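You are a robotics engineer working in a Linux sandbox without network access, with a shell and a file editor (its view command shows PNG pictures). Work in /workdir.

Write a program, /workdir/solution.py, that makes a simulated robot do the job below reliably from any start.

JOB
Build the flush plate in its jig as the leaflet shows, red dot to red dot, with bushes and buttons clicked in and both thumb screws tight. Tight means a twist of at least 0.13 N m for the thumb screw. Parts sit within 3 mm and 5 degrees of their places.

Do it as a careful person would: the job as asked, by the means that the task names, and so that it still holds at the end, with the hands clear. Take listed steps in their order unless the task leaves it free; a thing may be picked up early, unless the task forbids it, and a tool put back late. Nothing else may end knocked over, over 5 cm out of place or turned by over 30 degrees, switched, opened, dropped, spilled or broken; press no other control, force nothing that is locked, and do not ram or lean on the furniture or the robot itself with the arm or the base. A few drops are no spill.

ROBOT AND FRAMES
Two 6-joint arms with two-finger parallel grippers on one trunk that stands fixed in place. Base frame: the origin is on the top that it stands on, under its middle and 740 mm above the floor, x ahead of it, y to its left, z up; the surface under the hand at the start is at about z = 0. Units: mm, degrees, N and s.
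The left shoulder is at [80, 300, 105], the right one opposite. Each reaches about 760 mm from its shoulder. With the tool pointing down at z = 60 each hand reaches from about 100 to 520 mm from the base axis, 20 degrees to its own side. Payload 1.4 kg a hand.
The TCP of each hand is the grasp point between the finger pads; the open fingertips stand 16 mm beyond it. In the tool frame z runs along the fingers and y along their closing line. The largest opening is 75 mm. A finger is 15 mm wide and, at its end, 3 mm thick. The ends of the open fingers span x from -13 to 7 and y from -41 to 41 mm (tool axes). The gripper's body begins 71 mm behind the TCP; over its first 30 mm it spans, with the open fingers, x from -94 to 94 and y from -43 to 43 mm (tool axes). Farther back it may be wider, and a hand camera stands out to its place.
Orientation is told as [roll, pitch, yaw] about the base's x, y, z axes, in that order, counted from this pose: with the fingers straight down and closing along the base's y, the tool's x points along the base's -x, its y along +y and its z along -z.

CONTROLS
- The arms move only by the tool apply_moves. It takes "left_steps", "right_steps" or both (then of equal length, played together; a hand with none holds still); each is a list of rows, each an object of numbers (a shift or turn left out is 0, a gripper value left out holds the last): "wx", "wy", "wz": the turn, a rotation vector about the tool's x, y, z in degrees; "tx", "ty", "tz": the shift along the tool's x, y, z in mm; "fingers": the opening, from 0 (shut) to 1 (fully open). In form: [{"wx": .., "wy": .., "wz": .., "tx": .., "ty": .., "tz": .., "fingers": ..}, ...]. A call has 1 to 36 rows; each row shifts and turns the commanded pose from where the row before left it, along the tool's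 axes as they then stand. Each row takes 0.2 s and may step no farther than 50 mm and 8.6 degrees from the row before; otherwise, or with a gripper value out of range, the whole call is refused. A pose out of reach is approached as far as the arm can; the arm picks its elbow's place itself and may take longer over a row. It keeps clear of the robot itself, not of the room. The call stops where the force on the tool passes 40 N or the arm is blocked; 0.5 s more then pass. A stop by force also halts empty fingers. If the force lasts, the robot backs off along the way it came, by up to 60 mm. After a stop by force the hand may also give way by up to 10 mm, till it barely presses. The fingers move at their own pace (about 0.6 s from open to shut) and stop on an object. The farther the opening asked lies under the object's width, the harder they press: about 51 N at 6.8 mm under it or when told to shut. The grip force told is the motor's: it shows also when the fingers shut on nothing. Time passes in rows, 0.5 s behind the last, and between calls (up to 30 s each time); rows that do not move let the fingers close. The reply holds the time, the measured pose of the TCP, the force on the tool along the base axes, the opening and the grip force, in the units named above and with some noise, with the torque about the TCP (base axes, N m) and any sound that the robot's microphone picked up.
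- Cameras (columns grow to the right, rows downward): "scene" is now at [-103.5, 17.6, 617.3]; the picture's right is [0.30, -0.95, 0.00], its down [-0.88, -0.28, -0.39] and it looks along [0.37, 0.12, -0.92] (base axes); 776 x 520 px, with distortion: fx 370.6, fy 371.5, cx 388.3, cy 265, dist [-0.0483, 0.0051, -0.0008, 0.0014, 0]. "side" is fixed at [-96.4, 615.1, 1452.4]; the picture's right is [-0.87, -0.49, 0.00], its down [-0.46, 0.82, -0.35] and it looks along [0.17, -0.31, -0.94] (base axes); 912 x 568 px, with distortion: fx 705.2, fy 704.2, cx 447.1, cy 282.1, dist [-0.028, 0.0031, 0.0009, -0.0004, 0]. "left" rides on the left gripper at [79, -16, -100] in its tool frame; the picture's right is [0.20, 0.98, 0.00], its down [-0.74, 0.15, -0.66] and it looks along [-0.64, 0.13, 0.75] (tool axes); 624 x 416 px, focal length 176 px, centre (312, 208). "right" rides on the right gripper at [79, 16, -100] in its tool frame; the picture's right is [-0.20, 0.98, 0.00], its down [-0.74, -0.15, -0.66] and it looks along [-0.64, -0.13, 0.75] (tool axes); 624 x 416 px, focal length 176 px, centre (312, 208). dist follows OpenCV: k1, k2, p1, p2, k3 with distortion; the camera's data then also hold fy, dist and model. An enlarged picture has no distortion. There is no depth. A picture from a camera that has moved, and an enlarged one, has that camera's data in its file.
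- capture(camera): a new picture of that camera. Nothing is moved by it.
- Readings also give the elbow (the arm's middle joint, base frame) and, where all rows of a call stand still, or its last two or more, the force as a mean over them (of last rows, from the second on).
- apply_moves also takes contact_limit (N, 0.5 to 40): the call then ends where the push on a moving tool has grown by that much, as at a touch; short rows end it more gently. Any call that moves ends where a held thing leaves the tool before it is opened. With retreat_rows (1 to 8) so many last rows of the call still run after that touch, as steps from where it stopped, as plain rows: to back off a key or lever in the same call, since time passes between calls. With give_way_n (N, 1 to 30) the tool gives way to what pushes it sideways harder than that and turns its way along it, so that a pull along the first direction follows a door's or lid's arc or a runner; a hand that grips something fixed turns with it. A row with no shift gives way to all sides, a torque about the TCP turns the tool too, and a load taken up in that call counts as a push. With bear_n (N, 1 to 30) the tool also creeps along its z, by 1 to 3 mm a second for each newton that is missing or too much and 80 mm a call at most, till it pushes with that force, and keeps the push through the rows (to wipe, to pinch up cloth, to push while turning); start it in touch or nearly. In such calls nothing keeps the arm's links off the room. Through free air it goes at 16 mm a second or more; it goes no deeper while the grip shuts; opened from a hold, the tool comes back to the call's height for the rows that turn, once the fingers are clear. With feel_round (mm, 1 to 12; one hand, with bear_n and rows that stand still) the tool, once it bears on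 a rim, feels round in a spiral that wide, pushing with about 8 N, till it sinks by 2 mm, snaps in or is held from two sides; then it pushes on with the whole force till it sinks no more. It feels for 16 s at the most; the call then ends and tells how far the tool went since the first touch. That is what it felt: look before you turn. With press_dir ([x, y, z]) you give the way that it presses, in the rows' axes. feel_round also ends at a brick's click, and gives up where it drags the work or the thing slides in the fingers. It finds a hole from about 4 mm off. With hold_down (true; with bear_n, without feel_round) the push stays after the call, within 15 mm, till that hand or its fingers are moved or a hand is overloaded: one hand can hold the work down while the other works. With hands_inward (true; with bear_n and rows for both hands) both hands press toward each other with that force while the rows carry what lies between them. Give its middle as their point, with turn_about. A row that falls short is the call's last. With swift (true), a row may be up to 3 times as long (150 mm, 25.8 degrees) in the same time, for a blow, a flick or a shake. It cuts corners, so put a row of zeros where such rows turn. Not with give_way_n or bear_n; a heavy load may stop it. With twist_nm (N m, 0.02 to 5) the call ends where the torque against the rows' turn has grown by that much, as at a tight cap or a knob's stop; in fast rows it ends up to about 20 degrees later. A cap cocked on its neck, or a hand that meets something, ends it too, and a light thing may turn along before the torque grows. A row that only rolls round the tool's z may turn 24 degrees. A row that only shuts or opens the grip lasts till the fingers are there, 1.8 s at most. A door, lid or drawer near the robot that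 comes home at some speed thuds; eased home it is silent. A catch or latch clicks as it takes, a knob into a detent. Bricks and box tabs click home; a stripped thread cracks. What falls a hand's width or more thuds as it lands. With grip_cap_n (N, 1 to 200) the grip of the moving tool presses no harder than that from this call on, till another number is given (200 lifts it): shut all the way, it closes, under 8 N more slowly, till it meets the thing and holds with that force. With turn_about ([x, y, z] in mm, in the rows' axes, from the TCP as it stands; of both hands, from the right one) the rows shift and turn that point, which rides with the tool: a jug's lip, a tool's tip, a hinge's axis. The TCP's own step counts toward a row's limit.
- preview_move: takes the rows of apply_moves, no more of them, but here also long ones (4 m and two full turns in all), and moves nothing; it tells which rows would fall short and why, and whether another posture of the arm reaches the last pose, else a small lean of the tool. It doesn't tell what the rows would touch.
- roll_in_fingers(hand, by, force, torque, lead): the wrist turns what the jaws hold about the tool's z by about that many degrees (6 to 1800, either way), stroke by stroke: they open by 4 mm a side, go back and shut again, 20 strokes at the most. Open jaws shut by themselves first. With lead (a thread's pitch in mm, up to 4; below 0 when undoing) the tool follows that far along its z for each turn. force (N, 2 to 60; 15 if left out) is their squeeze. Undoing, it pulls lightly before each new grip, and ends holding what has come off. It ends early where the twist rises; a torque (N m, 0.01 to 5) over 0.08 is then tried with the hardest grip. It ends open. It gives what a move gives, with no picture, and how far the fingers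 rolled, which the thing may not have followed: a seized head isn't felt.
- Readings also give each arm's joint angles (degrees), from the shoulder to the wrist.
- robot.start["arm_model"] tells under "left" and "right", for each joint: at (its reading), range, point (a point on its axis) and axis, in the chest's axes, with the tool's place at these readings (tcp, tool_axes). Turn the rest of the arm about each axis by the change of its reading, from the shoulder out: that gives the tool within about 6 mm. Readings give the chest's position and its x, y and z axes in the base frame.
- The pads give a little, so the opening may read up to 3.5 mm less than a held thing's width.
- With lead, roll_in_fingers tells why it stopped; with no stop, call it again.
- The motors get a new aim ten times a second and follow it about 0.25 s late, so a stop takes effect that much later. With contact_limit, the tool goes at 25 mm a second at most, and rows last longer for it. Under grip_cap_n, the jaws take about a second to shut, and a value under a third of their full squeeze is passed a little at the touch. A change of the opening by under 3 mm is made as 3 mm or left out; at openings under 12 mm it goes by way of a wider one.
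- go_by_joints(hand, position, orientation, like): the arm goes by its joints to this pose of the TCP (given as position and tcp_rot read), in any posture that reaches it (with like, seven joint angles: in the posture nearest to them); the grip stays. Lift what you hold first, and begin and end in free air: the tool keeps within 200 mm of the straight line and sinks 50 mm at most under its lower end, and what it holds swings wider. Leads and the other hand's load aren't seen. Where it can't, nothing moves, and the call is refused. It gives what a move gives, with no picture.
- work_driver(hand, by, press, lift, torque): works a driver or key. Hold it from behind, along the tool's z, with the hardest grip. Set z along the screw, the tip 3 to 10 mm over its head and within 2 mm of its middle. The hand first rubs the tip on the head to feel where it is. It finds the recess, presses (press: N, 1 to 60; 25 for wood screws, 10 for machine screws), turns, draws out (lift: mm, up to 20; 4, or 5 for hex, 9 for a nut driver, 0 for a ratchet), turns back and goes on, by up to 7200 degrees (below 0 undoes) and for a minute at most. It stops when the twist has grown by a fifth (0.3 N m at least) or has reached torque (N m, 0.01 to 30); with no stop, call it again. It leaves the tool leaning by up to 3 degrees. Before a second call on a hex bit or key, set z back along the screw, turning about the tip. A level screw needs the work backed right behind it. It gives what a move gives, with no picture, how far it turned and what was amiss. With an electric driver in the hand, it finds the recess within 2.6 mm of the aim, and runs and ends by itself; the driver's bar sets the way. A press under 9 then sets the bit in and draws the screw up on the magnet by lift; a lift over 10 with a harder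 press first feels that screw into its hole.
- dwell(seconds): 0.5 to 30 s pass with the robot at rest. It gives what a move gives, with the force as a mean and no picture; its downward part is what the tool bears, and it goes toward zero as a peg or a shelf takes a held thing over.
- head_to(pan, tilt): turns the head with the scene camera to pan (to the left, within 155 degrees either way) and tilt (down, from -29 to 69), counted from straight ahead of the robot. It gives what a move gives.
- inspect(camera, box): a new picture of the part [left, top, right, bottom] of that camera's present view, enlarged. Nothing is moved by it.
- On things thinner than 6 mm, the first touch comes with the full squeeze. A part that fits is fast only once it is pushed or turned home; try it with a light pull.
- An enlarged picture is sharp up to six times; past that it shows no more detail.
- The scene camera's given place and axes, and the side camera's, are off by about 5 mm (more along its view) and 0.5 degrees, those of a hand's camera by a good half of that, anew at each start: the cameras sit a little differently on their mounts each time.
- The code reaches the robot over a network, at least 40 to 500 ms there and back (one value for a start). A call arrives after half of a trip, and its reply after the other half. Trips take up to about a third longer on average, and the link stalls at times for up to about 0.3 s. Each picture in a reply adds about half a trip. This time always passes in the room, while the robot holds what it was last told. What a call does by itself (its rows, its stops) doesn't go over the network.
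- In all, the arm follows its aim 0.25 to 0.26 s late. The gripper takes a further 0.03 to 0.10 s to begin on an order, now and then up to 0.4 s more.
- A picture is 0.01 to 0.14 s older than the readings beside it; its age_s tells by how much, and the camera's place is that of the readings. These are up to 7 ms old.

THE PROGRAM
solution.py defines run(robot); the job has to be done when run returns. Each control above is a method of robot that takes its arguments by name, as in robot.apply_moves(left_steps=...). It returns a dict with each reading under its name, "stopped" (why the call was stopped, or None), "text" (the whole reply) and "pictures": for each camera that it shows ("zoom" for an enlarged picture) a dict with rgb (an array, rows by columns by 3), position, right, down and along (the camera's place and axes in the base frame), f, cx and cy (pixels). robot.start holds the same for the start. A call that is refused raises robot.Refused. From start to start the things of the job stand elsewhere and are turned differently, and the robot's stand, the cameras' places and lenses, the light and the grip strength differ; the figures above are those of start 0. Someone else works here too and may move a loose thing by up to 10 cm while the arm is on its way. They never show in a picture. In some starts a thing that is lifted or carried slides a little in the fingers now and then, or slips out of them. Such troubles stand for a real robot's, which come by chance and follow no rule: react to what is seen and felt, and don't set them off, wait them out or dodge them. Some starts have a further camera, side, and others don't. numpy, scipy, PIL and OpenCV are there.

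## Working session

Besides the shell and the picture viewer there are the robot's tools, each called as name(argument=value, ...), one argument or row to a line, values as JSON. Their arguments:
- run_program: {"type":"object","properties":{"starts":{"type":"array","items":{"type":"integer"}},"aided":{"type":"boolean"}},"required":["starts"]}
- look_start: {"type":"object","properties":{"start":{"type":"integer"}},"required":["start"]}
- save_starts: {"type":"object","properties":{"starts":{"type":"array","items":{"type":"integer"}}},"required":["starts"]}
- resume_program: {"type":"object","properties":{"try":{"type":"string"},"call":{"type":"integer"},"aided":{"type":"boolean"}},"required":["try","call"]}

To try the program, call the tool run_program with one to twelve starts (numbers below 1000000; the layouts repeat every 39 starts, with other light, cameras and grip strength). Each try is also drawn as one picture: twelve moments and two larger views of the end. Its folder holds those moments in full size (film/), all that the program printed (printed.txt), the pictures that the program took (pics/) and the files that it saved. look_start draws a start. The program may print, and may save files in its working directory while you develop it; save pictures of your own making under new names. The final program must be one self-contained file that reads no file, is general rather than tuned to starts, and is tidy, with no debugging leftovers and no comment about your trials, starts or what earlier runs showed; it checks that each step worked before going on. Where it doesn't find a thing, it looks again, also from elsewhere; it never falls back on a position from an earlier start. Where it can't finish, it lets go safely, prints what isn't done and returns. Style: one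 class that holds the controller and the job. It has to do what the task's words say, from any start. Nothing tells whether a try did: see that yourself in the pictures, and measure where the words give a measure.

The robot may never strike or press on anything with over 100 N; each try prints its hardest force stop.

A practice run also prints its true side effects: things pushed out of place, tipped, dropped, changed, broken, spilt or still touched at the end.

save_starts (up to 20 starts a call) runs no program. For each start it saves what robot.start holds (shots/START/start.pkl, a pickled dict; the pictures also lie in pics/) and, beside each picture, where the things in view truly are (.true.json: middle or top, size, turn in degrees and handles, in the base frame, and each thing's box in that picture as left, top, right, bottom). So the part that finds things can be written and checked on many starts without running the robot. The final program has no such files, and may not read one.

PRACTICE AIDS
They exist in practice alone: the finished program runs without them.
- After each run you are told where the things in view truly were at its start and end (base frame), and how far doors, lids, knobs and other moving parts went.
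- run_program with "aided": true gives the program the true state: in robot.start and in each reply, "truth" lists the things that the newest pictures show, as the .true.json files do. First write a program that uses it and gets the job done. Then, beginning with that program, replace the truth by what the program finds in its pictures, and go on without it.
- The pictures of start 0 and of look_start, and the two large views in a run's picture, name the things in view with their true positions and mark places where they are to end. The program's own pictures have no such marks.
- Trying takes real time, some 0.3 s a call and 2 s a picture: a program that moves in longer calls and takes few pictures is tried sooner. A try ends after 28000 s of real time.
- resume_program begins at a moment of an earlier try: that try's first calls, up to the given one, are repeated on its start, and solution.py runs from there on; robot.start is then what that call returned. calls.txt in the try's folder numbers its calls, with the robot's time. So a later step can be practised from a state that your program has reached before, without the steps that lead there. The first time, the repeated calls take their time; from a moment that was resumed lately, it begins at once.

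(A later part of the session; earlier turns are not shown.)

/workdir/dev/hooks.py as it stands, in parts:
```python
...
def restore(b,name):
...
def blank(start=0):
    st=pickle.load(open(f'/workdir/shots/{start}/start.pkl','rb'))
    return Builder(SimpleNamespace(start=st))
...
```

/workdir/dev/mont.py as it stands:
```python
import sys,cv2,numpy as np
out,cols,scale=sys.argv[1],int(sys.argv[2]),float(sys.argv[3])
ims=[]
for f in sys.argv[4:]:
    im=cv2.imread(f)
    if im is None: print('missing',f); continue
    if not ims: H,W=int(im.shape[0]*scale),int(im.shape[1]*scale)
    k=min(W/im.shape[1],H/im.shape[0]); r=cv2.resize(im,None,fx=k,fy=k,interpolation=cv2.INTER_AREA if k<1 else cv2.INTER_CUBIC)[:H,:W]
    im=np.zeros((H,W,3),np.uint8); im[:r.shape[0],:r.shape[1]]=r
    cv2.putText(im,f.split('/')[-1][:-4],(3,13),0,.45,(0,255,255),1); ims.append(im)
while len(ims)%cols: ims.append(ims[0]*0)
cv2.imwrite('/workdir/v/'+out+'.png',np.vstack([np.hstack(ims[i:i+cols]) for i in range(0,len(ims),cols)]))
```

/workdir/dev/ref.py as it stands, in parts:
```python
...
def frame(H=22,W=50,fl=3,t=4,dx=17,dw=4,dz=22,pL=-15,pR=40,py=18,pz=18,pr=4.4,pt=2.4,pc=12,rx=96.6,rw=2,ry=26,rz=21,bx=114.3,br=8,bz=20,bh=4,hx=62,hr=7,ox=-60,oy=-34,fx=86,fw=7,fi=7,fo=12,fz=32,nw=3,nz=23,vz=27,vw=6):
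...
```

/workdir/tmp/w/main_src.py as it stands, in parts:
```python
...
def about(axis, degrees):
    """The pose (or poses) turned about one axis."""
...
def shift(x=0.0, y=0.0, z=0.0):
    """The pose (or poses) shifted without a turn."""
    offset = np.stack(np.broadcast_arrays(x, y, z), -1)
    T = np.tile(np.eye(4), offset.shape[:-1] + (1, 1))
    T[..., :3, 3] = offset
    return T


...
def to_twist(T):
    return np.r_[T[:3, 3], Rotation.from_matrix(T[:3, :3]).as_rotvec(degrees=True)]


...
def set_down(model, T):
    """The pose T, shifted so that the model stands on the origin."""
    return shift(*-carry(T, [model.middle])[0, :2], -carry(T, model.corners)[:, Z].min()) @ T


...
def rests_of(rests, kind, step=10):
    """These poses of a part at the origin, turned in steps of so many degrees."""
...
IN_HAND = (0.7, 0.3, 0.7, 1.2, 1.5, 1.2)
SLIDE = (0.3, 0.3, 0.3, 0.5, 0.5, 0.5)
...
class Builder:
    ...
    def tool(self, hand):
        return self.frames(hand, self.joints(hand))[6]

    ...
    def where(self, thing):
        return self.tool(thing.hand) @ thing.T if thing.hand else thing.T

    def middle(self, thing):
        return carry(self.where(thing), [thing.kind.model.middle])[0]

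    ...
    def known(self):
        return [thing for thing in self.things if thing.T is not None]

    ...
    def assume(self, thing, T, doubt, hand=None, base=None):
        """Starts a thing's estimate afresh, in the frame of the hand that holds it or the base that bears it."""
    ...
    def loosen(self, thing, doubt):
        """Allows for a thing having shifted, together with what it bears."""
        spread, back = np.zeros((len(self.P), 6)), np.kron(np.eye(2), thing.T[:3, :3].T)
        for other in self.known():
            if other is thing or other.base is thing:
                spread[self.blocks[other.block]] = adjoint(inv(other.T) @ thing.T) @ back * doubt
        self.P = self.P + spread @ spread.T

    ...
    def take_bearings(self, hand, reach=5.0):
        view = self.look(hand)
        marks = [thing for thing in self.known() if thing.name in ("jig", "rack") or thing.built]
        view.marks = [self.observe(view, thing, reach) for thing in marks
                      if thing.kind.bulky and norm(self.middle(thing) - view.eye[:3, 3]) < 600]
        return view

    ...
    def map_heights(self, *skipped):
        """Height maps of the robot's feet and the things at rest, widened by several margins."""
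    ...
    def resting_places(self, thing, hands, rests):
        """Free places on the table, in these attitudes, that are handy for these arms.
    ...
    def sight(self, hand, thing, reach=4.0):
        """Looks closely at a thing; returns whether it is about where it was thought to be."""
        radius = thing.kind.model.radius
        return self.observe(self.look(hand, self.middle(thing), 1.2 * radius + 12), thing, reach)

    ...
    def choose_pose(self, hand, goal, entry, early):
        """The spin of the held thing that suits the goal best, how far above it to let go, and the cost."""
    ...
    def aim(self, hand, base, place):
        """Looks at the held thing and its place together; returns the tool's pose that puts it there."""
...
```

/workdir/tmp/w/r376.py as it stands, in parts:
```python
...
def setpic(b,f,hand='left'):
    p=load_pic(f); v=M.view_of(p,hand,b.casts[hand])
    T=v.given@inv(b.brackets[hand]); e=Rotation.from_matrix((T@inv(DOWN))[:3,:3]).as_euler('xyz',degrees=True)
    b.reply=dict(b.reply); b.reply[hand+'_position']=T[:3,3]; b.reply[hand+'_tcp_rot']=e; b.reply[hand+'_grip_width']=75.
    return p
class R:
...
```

View /workdir/v/a367.png

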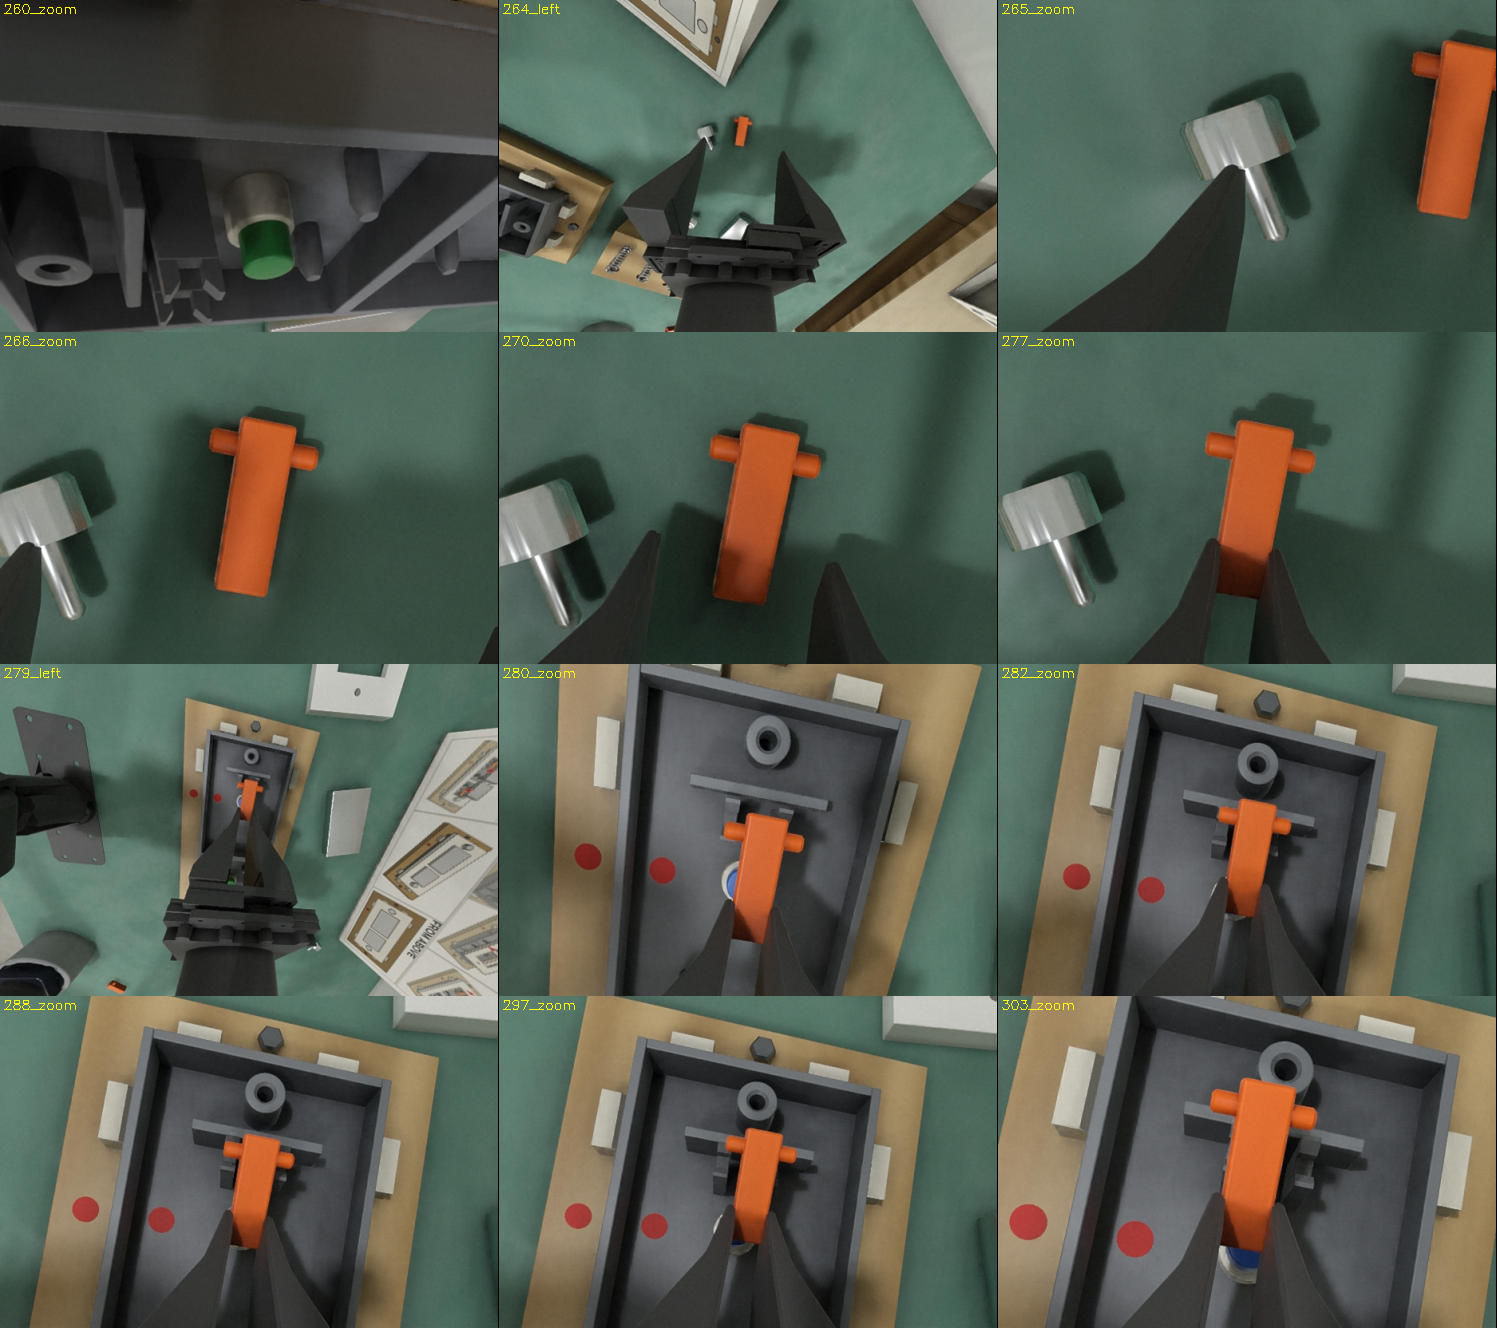

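```bash
cd /workdir; for n in frame bush "blue rod" "green rod" rocker spring plate screw "large button" "small button"; do echo "$n: ok $(cat runs/04[358]_*/log.txt runs/050_*/log.txt | grep -c "SINK $n True") fail $(cat runs/04[358]_*/log.txt runs/050_*/log.txt | grep -c "SINK $n False")"; done; grep -H "SINK rocker False" runs/04[0-9]_*/log.txt runs/050_*/log.txt | cut -c1-170 | head -30; for f in runs/04[358]_*/log.txt; do grep -c SETBACK $f; done | sort -n | uniq -c; ls runs/050_start367/*.pkl; grep -n "PLAN rocker\|SINK rocker" runs/050_start367/log.txt
```

```text
frame: ok 38 fail 0
bush: ok 76 fail 17
blue rod: ok 38 fail 1
green rod: ok 38 fail 1
rocker: ok 75 fail 18
spring: ok 148 fail 1
plate: ok 36 fail 0
screw: ok 70 fail 17
large button: ok 35 fail 3
small button: ok 35 fail 4
runs/040_start118/log.txt:[ 288  387.6] SINK rocker False from [-0.8  0.1  9. ] to [ 0.6 -1.3  7.6] early 2.5
runs/040_start118/log.txt:[ 295  397.2] SINK rocker False from [-0.  -0.3  9.9] to [ 0.7 -1.7  6.5] early 2.5
runs/040_start118/log.txt:[ 301  405.8] SINK rocker False from [ 0.2  0.7 11.3] to [1.  0.2 7.7] early 2.5
runs/040_start123/log.txt:[ 451  674.9] SINK rocker False from [ 0.2 -0.2 10.9] to [ 1.2 -0.3 10.6] early 0.0
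runs/040_start123/log.txt:[ 459  686.6] SINK rocker False from [ 0.7 -0.1 10.3] to [0.4 0.7 3.1] early 0.0
runs/040_start123/log.txt:[ 466  697.4] SINK rocker False from [0.5 0.7 9.7] to [ 0.7 -0.   2.5] early 0.0
runs/040_start123/log.txt:[ 475  709.4] SINK rocker False from [ 0.9 -0.7 11.1] to [ 1.3  0.  10.6] early 0.0
runs/040_start123/log.txt:[ 482  720.1] SINK rocker False from [ 0.4 -0.9 10.7] to [0.6 0.9 2.5] early 0.0
runs/040_start123/log.txt:[ 489  734.3] SINK rocker False from [-0.7  0.  11.3] to [-0.4  3.4  2.7] early 0.0
runs/040_start123/log.txt:[ 496  745.0] SINK rocker False from [-0.2  0.9 10.3] to [ 0.4 -1.5  2.4] early 0.0
runs/040_start123/log.txt:[ 505  757.3] SINK rocker False from [ 0.9 -0.7 10.8] to [ 1.2 -0.3 10.5] early 0.0
runs/040_start123/log.txt:[ 513  768.2] SINK rocker False from [-0.4  0.8  9.4] to [ 0.8 -1.2  3. ] early 0.0
runs/040_start123/log.txt:[ 519  778.0] SINK rocker False from [-0.2  0.6 10.4] to [0.6 2.4 2.7] early 0.0
runs/040_start123/log.txt:[ 527  789.6] SINK rocker False from [-0.2  1.   9.5] to [ 0.9 -0.6  2.3] early 0.0
runs/040_start123/log.txt:[ 560  832.9] SINK rocker False from [ 0.2  0.7 10.2] to [-0.1  0.6  4. ] early 0.0
runs/040_start123/log.txt:[ 569  845.0] SINK rocker False from [ 0.5 -0.6 11.4] to [ 1.5 -0.1 11.3] early 0.0
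runs/040_start123/log.txt:[ 576  856.2] SINK rocker False from [-0.3  0.6  9.6] to [ 0.6 -0.4  4.4] early 0.0
runs/040_start123/log.txt:[ 585  868.5] SINK rocker False from [ 1.2 -0.2 11.2] to [ 1.4  0.  11. ] early 0.0
runs/040_start123/log.txt:[ 596  887.1] SINK rocker False from [ 1.  -0.1 11.2] to [-1.4  0.5  3.2] early 0.0
runs/040_start123/log.txt:[ 609  907.3] SINK rocker False from [-1.2  0.4 10.9] to [-0.9  2.8  3.4] early 0.0
runs/040_start123/log.txt:[ 616  917.7] SINK rocker False from [0.4 0.3 9.7] to [ 0.1 -0.4  4.1] early 0.0
runs/040_start123/log.txt:[ 623  928.7] SINK rocker False from [ 0.2 -0.2  9.9] to [-0.2  1.9  3.8] early 0.0
runs/040_start123/log.txt:[ 629  938.1] SINK rocker False from [ 0.3 -0.6 11.1] to [ 0.7  0.  11.2] early 0.0
runs/040_start123/log.txt:[ 640  956.5] SINK rocker False from [ 0.5  0.5 11.7] to [0.7 1.8 3.7] early 0.0
runs/040_start123/log.txt:[ 652  972.3] SINK rocker False from [ 0.   0.2 10.4] to [1.1 0.3 3.7] early 0.0
runs/040_start123/log.txt:[ 686 1015.9] SINK rocker False from [0.  0.4 9.9] to [0.9 0.9 3.2] early 0.0
runs/040_start123/log.txt:[ 695 1028.3] SINK rocker False from [ 1.  -0.1 11. ] to [ 1.5 -0.  10.9] early 0.0
runs/040_start123/log.txt:[ 705 1042.0] SINK rocker False from [-1.6  1.6  7.4] to [-0.3  0.1  3.3] early 0.0
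runs/040_start123/log.txt:[ 717 1058.2] SINK rocker False from [-0.3 -0.3 11.2] to [0.8 0.2 2.9] early 0.0
runs/040_start123/log.txt:[ 725 1069.4] SINK rocker False from [-0.3 -0.1 10.5] to [0.3 0.8 3.4] early 0.0
     24 0
      9 1
      1 3
      1 7
      1 8
runs/050_start367/c101.pkl
runs/050_start367/c164.pkl
runs/050_start367/c233.pkl
runs/050_start367/c264.pkl
runs/050_start367/c294.pkl
runs/050_start367/c317.pkl
runs/050_start367/c34.pkl
runs/050_start367/c343.pkl
runs/050_start367/c370.pkl
runs/050_start367/c398.pkl
runs/050_start367/c427.pkl
runs/050_start367/c440.pkl
runs/050_start367/c466.pkl
runs/050_start367/c67.pkl
runs/050_start367/crash.pkl
runs/050_start367/rec.pkl
359:[ 264  369.9] PLAN rocker [551.6  19.    4.4] tilt 1.2 yaw 25.3 left cost 4.9 rise 6 w 12 q [ -43.   52.   60.   58.   20. -113.] tilt 22 
390:[ 289  408.1] SINK rocker True from [-0.7  0.5 10.3] to [-0.8  0.7 -0.2] early 0.0
401:[ 294  412.0] PLAN rocker [  71.7 -111.5    4.4] tilt 1.6 yaw 135.6 left cost 6.1 rise 6 w 12 q [-88.  35.  81.  54.  10.  43.] tilt 15 
425:[ 312  439.5] SINK rocker True from [0.2 0.4 9.3] to [-0.  -1.1  1. ] early 0.0
```

```bash
cd /workdir; grep -H "SINK rocker False" runs/04[358]_*/log.txt runs/050_*/log.txt | cut -c1-170; sed -n 359,400p runs/050_start367/log.txt | cut -c1-200; python3 dev/mont.py a367b 4 0.6 $(ls runs/049_start367/pics/*.png | tail -14)
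```

```text
runs/043_start195/log.txt:[ 603 1270.3] SINK rocker False from [ 0.   0.1 10.2] to [ 3.3 -3.   8.7] early 2.5
runs/043_start205/log.txt:[ 306  341.1] SINK rocker False from [-1.  -1.  10.3] to [-1.   0.1  9.6] early 0.0
runs/043_start206/log.txt:[ 338  481.7] SINK rocker False from [0.4 0.4 9.7] to [1.8 0.8 8.9] early 0.0
runs/043_start206/log.txt:[ 343  490.0] SINK rocker False from [ 0.8 -0.8 10.7] to [ 1.9 -0.3  9.3] early 0.0
runs/043_start221/log.txt:[ 310  379.7] SINK rocker False from [ 0.  -0.8  9.4] to [2.6 4.1 7.7] early 0.0
runs/043_start221/log.txt:[ 315  387.0] SINK rocker False from [ 0.9 -0.3 10.3] to [2.1 4.4 7.5] early 0.0
runs/043_start221/log.txt:[ 323  396.9] SINK rocker False from [ 0.6  0.5 10.8] to [1.8 2.7 7.7] early 0.0
runs/043_start221/log.txt:[ 329  404.9] SINK rocker False from [ 1.  -0.7 10.5] to [1.1 2.6 7.5] early 0.0
runs/043_start221/log.txt:[ 335  413.0] SINK rocker False from [-0.6 -0.2  9.1] to [0.5 0.5 8. ] early 0.0
runs/043_start221/log.txt:[ 368  451.3] SINK rocker False from [ 0.2 -0.5 10. ] to [1.5 0.1 8.6] early 0.0
runs/045_start298/log.txt:[ 297  419.9] SINK rocker False from [-0.7 -0.7  9.5] to [3.6 0.7 4.5] early 2.5
runs/045_start298/log.txt:[ 303  430.1] SINK rocker False from [-0.4  0.1  8.6] to [ 2.  -0.1  5.1] early 2.5
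runs/045_start298/log.txt:[ 313  445.0] SINK rocker False from [ 1.5 -0.8 11.7] to [ 5.9 -0.6  5.3] early 2.5
runs/045_start298/log.txt:[ 320  457.6] SINK rocker False from [0.1 0.5 8.9] to [3.4 0.2 5.2] early 2.5
runs/045_start301/log.txt:[ 253  345.8] SINK rocker False from [0.6 0.1 9.2] to [3.  0.5 8.5] early 2.5
runs/045_start301/log.txt:[ 258  353.7] SINK rocker False from [ 0.5  0.8 10.1] to [1.8 1.1 8.5] early 2.5
runs/048_start359/log.txt:[ 281  388.0] SINK rocker False from [ 0.   0.3 10.1] to [ 3.9 -1.5  8.5] early 0.0
runs/048_start363/log.txt:[ 324  521.2] SINK rocker False from [ 1.3  0.2 10.1] to [1.5 1.1 9.7] early 0.0
[ 264  369.9] PLAN rocker [551.6  19.    4.4] tilt 1.2 yaw 25.3 left cost 4.9 rise 6 w 12 q [ -43.   52.   60.   58.   20. -113.] tilt 22 
[ 265  369.9]   apply r 17   -> [ 404.2 -296.   228.8] F [-3.4 -1.1 -4.8] w 22.8 0.0  
[ 266  375.4]   apply l 30  f=75 -> [517.5  -2.3  79.8] F [-5.4  5.4 -2. ] w 75.0 0.0  
[ 267  382.2] see l jig  OK sup 0.90 seen 0.91 chi 1.3 d [0.1 0.7 0.1 0.5 0.3 0.1] [296.1 278.7  -0.2] tilt 0.1 yaw -90.1
[ 267  382.2] see l rack  OK sup 0.48 seen 0.79 chi 0.2 d [-0.3 -0.6 -0.2  0.1  0.  -0.2] [280.2 -45.9   0. ] tilt 0.2 yaw -90.5
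[ 267  382.2] see l frame  OK sup 0.81 seen 0.79 chi 1.0 d [-0.  -0.4  0.2  0.1  0.1 -0. ] [295.7 278.7  17.4] tilt 0.1 yaw -90.1
[ 268  382.2] see l screw  OK sup 0.66 seen 0.91 chi 4.8 d [-0.7 -0.8  0.1  0.1  0.9  0.5] [507.6  46.7  11.1] tilt 90.0 yaw 53.5
[ 269  382.2] see l rocker  OK sup 0.69 seen 1.04 chi 2.4 d [ 0.8 -0.3  1.4 -0.8 -0.1  0.2] [551.9  19.    4.4] tilt 1.8 yaw 25.4
[ 270  382.2]   apply l 1  f=36 -> [518.   -3.2  79.1] F [ 1.8 -1.6  1.2] w 36.0 0.0  
[ 272  386.0]   apply l 5   -> [517.1  -0.4  39.3] F [-4.6  5.2 -0.2] w 36.0 0.0  
[ 273  388.0] see l rocker  OK sup 0.72 seen 1.00 chi 7.0 d [ 1.  -0.6  2.6  0.5 -0.3  0.2] [552.   18.9   4.4] tilt 1.3 yaw 25.5
[ 274  388.0]   apply l 1   -> [517.5   1.2  35.3] F [-2.1  2.2 -0.3] w 36.0 0.1  
[ 275  389.4]   apply l 1   -> [519.7  -0.7  36.6] F [-2.2  2.6 -0.4] w 36.0 0.1  
[ 276  390.4]   apply l 4 {'contact_limit': 12}  -> [519.3  -2.1  26.9] F [ 0.2 -0.5  1. ] w 36.0 0.1  
[ 277  392.1]   apply l 1 {'grip_cap_n': 30} f=0 -> [519.8  -0.8  24.5] F [-2.2  2.7  1.2] w 11.2 26.2  
[ 278  394.2]   apply l 1   -> [519.9  -0.6  41.1] F [-5.7  6.  -2.6] w 11.2 26.6  
[ 279  395.2] see l rocker held OK sup 0.58 seen 0.75 chi 0.4 d [ 0.4  0.2  0.2 -0.1 -0.   0.3] [552.3  19.7  21.4] tilt 0.8 yaw 26.3
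[ 280  395.2]   apply l 15   -> [297.2 330.3  91.4] F [ 4.2 -1.7  1.4] w 11.2 26.2  
[ 281  399.6] see l jig  OK sup 0.86 seen 0.52 chi 0.3 d [-0.8 -0.5  0.4 -0.2  0.2 -0. ] [296.1 278.8  -0.2] tilt 0.1 yaw -90.1
[ 281  399.6] see l rack  NO sup 0.36 seen 0.87 chi 6.0 d [-4.3  2.8 -0.3 -0.   0.  -0.1] [280.3 -45.8   0. ] tilt 0.2 yaw -90.5
[ 281  399.6] see l frame  OK sup 0.71 seen 0.53 chi 0.5 d [ 0.1 -0.2 -0.1  0.   0.   0. ] [295.6 278.7  17.4] tilt 0.1 yaw -90.1
[ 282  399.6] see l frame  OK sup 0.73 seen 0.84 chi 0.4 d [-0.  -0.2  0.1  0.   0.1 -0. ] [295.5 278.7  17.4] tilt 0.1 yaw -90.1
[ 282  399.6] see l rocker held OK sup 0.62 seen 0.76 chi 0.7 d [-0.1  0.  -0.1 -0.4  0.5 -0.1] [300.1 362.7  76. ] tilt 0.9 yaw 89.2
[ 283  399.6]   apply l 4   -> [295.  331.2  73.3] F [0.  1.  2.7] w 11.2 26.4  
[ 284  402.2] see l frame  OK sup 0.69 seen 0.87 chi 0.8 d [-0.2 -0.9  0.2 -0.1  0.1  0.1] [295.5 278.7  17.4] tilt 0.1 yaw -90.1
[ 284  402.2] see l rocker held OK sup 0.62 seen 0.74 chi 0.4 d [-0.  -0.1 -0.3 -0.   0.3 -0. ] [298.4 363.6  58.1] tilt 0.5 yaw 89.7
[ 285  402.2]   apply l 1   -> [293.6 330.7  68.9] F [0.1 0.2 1.4] w 11.2 26.4  
[ 286  403.6]   apply l 1   -> [291.6 331.5  68.3] F [ 2.9 -1.2  0. ] w 11.2 27.0  
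[ 287  404.6]   apply l 1   -> [291.8 331.6  70.2] F [-2.6  1.5 -0.9] w 11.2 26.3  
[ 288  405.6]   apply l 4   -> [291.6 331.8  63.2] F [ 2.2 -2.5  0.8] w 11.2 27.0  
[ 289  407.1]   apply l 1   -> [291.7 331.8  59.7] F [ 1.7 -0.9  3.2] w 11.2 26.4  
[ 289  408.1] SINK rocker True from [-0.7  0.5 10.3] to [-0.8  0.7 -0.2] early 0.0
[ 290  408.1]   apply l 1   -> [291.3 332.   59.9] F [ 3.6 -2.3  1.5] w 11.2 26.4  
[ 291  409.1]   apply l 1  f=21 -> [290.7 331.5  58.5] F [ 1.8 -0.4  0.6] w 21.2 0.0  
[ 292  410.2]   apply l 5   -> [291.  332.4 105.1] F [-0.6  0.7 -0.9] w 21.2 0.0  
[ 293  412.0] see l jig  OK sup 0.88 seen 0.47 chi 1.8 d [-0.7 -0.7 -0.1 -0.2 -0.1  0. ] [296.1 278.8  -0.2] tilt 0.1 yaw -90.1
[ 293  412.0] see l rack  NO sup 0.27 seen 0.91 chi 4.0 d [-0.2  4.   1.1  0.  -0.1 -0.2] [280.3 -45.9   0. ] tilt 0.2 yaw -90.5
[ 293  412.0] see l frame  OK sup 0.59 seen 0.66 chi 0.4 d [ 0.1 -0.1 -0.3  0.   0.   0. ] [295.5 278.7  17.4] tilt 0.1 yaw -90.1
[ 294  412.0] see l rocker  OK sup 0.75 seen 1.01 chi 2.5 d [ 0.8  0.8 -0.5 -1.5  4.  -0.5] [295.  364.3  44.9] tilt 4.2 yaw 89.4
[ 294  412.0] DONE fit rocker True [ 0.6  0.6 -0.1] tilt 4.3 yaw -0.5
[ 294  412.0] DUMP c294.pkl
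[ 294  412.0] STEP fit rocker
```

View /workdir/v/a367b.png

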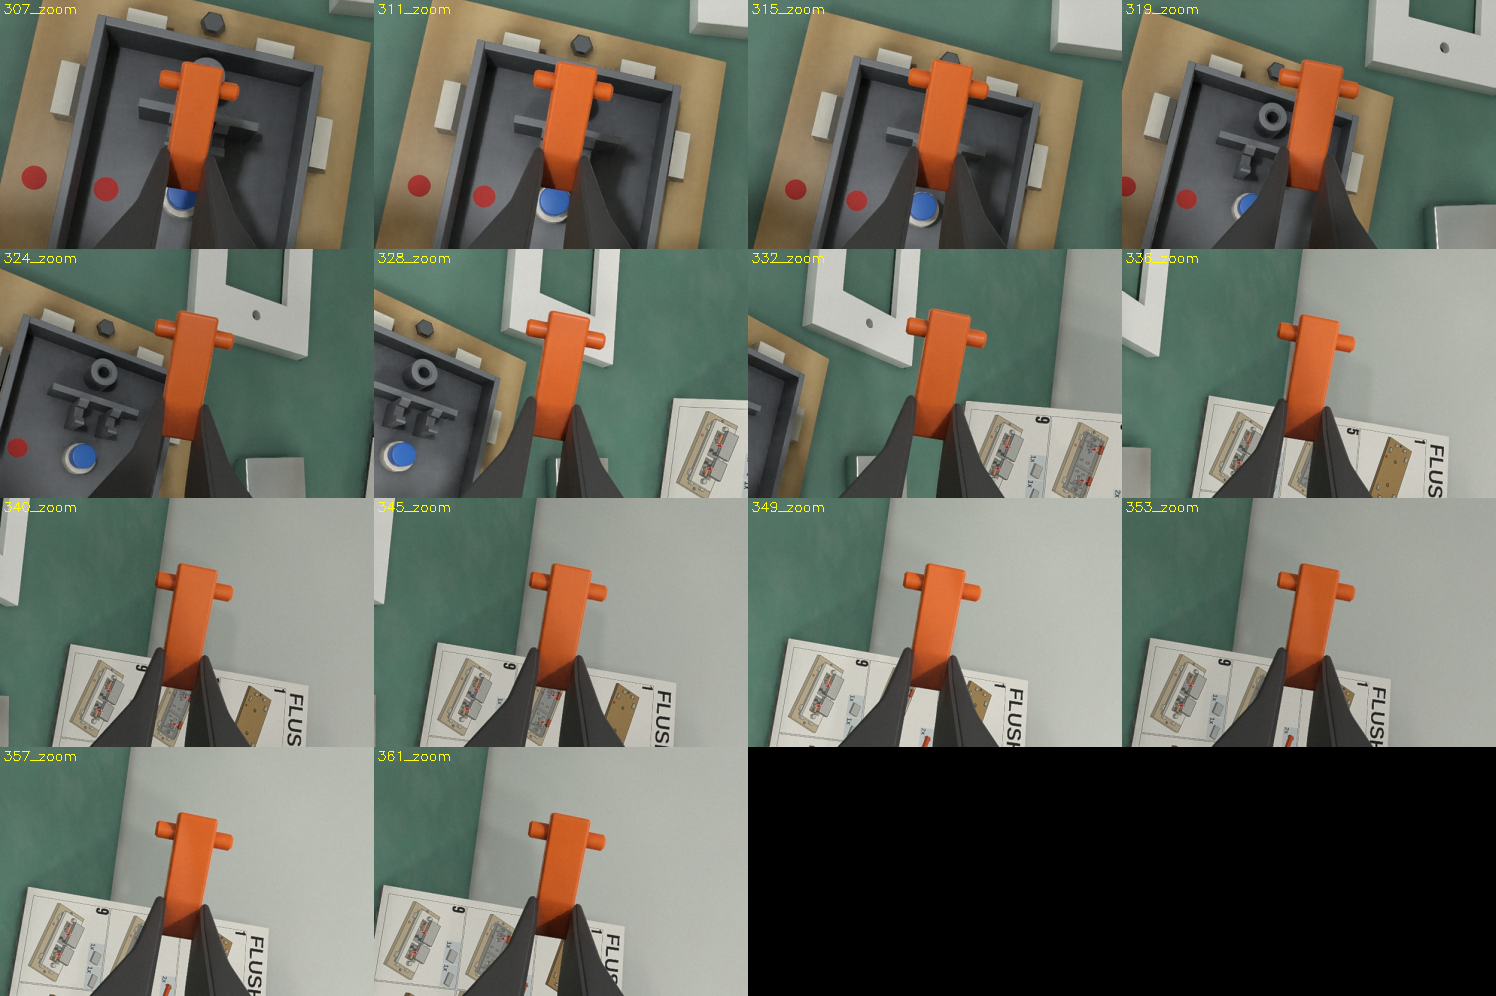

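```bash
cd /workdir/tmp/w; cat > r367.py <<'E'
from r376 import *
D='/workdir/runs/049_start367/pics/'
def build_state():
    b=blank(16); restore(b,'/workdir/runs/050_start367/c264.pkl'); r=b.robot=R(b); CUR[0]=b
    def pic(n,kind,w):
        N['calls']=n; p=setpic(b,D+f'{n}_{kind}.png'); b.reply['left_grip_width']=w; r.q=[p]
    pic(264,'left',75); b.take_bearings('left')
    t=min((t for t in b.known() if t.name=='rocker'),key=lambda t:norm(b.middle(t)-(551,19,4)))
    pic(266,'zoom',75); b.sight('left',t,8)
    pic(270,'zoom',36); b.sight('left',t)
    pic(277,'zoom',11.2)
    T=b.tool('left'); G=t.T@t.kind.grasps
    k=np.argmin([norm(to_twist(inv(T)@shift(z=17)@g)) for g in G]); log('grasp',to_twist(inv(T)@shift(z=17)@G[k]),to_twist(t.kind.grasps[k]))
    b.assume(t,inv(t.kind.grasps[k]),IN_HAND,'left'); t.width=11.2; G0=t.T.copy()
    b.loosen(t,SLIDE); b.sight('left',t)
    pic(279,'left',11.2); b.loosen(t,SLIDE); b.take_bearings('left')
    place=b.stages[3][0].place
    for n in (280,282,288,297):
        pic(n,'zoom',11.2); b.loosen(t,SLIDE)
        try: T=b.aim('left',b.frame,place)
        except RuntimeError as e: log(e)
        log('in hand',to_twist(inv(G0)@t.T),'to place',to_twist(inv(b.frame.T@place)@b.where(t)))
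    for n in (303,307,311):
        pic(n,'zoom',11.2); b.sight('left',t); log('in hand',to_twist(inv(G0)@t.T),'to place',to_twist(inv(b.frame.T@place)@b.where(t)))
    return b,t
if __name__=='__main__':
    b,t=build_state()
    b.map_heights()
    as_held = about(Z, np.arange(0, 360, 30)) @ set_down(t.kind.model, b.where(t))
    for rests in (rests_of(t.kind.rests, t.kind, 30), as_held):
        pl=b.resting_places(t,{'left'},rests)
        log(len(pl),[sum(b.choose_pose('left',d,e+1,e)[2]<np.inf for d,p in pl) for e in (3,12,40)])
E
python3 r367.py; cut -c1-200 log.txt; cd /workdir;  python3 dev/mont.py a367c 3 0.8 tmp/w/o/0{277,280,282,288,297,303}.jpg
```

```text
[ 264  369.9] see l jig  OK sup 0.91 seen 0.85 chi 3.0 d [-1.3  5.3  0.1  0.7  0.1 -0.1] [296.1 278.7  -0.2] tilt 0.1 yaw -90.1
[ 264  369.9] see l rack  NO sup 0.45 seen 0.79 chi 0.2 d [-0.1  0.1 -0.   0.1  0.  -0.1] [280.7 -46.1   0. ] tilt 0.2 yaw -90.3
[ 264  369.9] see l frame  OK sup 0.81 seen 0.81 chi 1.2 d [-0.3  0.1  0.1  0.1  0.1  0.1] [295.8 278.8  17.4] tilt 0.1 yaw -90.0
[ 266  369.9] see l rocker  OK sup 0.70 seen 0.96 chi 4.8 d [ 1.1 -0.8  1.2  0.9 -0.2  0.3] [552.4  18.7   4.3] tilt 0.4 yaw 25.6
[ 270  369.9] see l rocker  OK sup 0.75 seen 1.00 chi 0.6 d [ 1.1 -0.5  1.6 -0.2 -0.1 -0. ] [552.5  18.7   4.3] tilt 0.4 yaw 25.6
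[ 277  369.9] grasp [-0.2  1.9 -0.2  0.   0.4  0. ] [-32.3   0.    9.9 176.5  -0.   35.1]
[ 277  369.9] see l rocker held OK sup 0.61 seen 0.74 chi 2.3 d [-0.   0.1 -2.9 -0.2  0.4  0.1] [552.   20.8  20.8] tilt 0.9 yaw 25.7
[ 279  369.9] see l jig  OK sup 0.84 seen 0.55 chi 4.2 d [-4.4  0.5 -0.2  0.   0.7  0.1] [296.1 278.8  -0.2] tilt 0.1 yaw -90.1
[ 279  369.9] see l rack  NO sup 0.00 seen 0.00 chi 0.0 d [0. 0. 0. 0. 0. 0.] [280.8 -46.1   0. ] tilt 0.2 yaw -90.3
[ 279  369.9] see l frame  OK sup 0.74 seen 0.48 chi 1.3 d [-0.3  0.1  0.1 -0.  -0.1  0.1] [295.7 279.   17.4] tilt 0.1 yaw -90.0
[ 280  369.9] see l frame  OK sup 0.73 seen 0.86 chi 0.6 d [-0.3  0.   0.3  0.  -0.   0.1] [295.7 279.   17.4] tilt 0.1 yaw -90.0
[ 280  369.9] SLID rocker 0.61 chi 2 -> 0.71
[ 280  369.9] see l rocker held OK sup 0.71 seen 0.68 chi 9.6 d [-1.1 -0.1 -3.7 -2.1 18.7 -0.6] [296.5 361.   75. ] tilt 19.5 yaw 88.5
[ 280  369.9] in hand [-1.2  0.2 -3.  -2.2 19.  -0.5] to place [-2.9 -0.7 30.1 -2.2 19.4 -1.1]
[ 282  369.9] see l frame  OK sup 0.74 seen 0.85 chi 1.2 d [-0.7 -0.3  1.1 -0.2  0.3 -0.1] [295.7 279.   17.4] tilt 0.1 yaw -90.0
[ 282  369.9] see l rocker held OK sup 0.71 seen 0.78 chi 5.7 d [ 0.  -0.  -0.2 -0.2  2.7 -0.4] [296.5 364.9  60.4] tilt 4.3 yaw 89.9
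[ 282  369.9] in hand [-1.2  0.3 -2.6 -2.5 21.7 -0.9] to place [ 1.  -0.7 15.4 -1.5  4.1 -0. ]
[ 288  369.9] see l frame  OK sup 0.77 seen 0.86 chi 6.3 d [-1.7  1.1  0.6  0.   0.2  0. ] [295.7 279.   17.4] tilt 0.1 yaw -90.0
[ 288  369.9] see l rocker held OK sup 0.68 seen 0.83 chi 0.6 d [ 0.2 -0.  -0.6  0.   0.6  0.1] [296.  362.3  57.2] tilt 2.3 yaw 89.7
[ 288  369.9] in hand [-1.2  0.3 -2.7 -2.5 22.3 -0.8] to place [-1.7 -0.3 12.2  0.2  2.3 -0.3]
[ 297  369.9] see l frame  OK sup 0.77 seen 0.83 chi 1.4 d [-0.5 -0.1 -0.5 -0.1 -0.   0.1] [295.7 279.   17.4] tilt 0.1 yaw -90.0
[ 297  369.9] see l rocker held OK sup 0.70 seen 0.83 chi 0.6 d [ 0.1 -0.  -0.2  0.   0.6 -0. ] [298.7 366.1  60.2] tilt 0.9 yaw 89.5
[ 297  369.9] in hand [-1.2  0.2 -2.6 -2.5 22.9 -0.8] to place [ 2.1 -3.  15.2 -0.4  0.9 -0.5]
[ 303  369.9] see l rocker held OK sup 0.61 seen 0.84 chi 1.1 d [ 0.  -0.1 -0.2  0.   0.4 -0.1] [290.7 367.   71.5] tilt 0.4 yaw 90.9
[ 303  369.9] in hand [-1.3  0.2 -2.6 -2.5 23.3 -1. ] to place [ 3.   5.1 26.5  0.2 -0.2  0.9]
[ 307  369.9] see l rocker held OK sup 0.61 seen 0.85 chi 0.2 d [ 0.1 -0.  -0.3 -0.   0.1 -0. ] [291.5 367.5  92.3] tilt 0.3 yaw 90.9
[ 307  369.9] in hand [-1.3  0.2 -2.7 -2.5 23.4 -1. ] to place [ 3.5  4.3 47.3  0.2 -0.1  0.9]
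[ 311  369.9] see l rocker held OK sup 0.58 seen 0.85 chi 0.2 d [ 0.1 -0.  -0.2 -0.   0.1 -0. ] [291.4 368.7 113.2] tilt 0.3 yaw 91.0
[ 311  369.9] in hand [-1.3  0.2 -2.7 -2.5 23.5 -1. ] to place [ 4.7  4.4 68.2  0.2 -0.   1. ]
[ 311  369.9] 36 [np.int64(0), np.int64(0), np.int64(14)]
[ 311  369.9] 36 [np.int64(0), np.int64(0), np.int64(12)]
```

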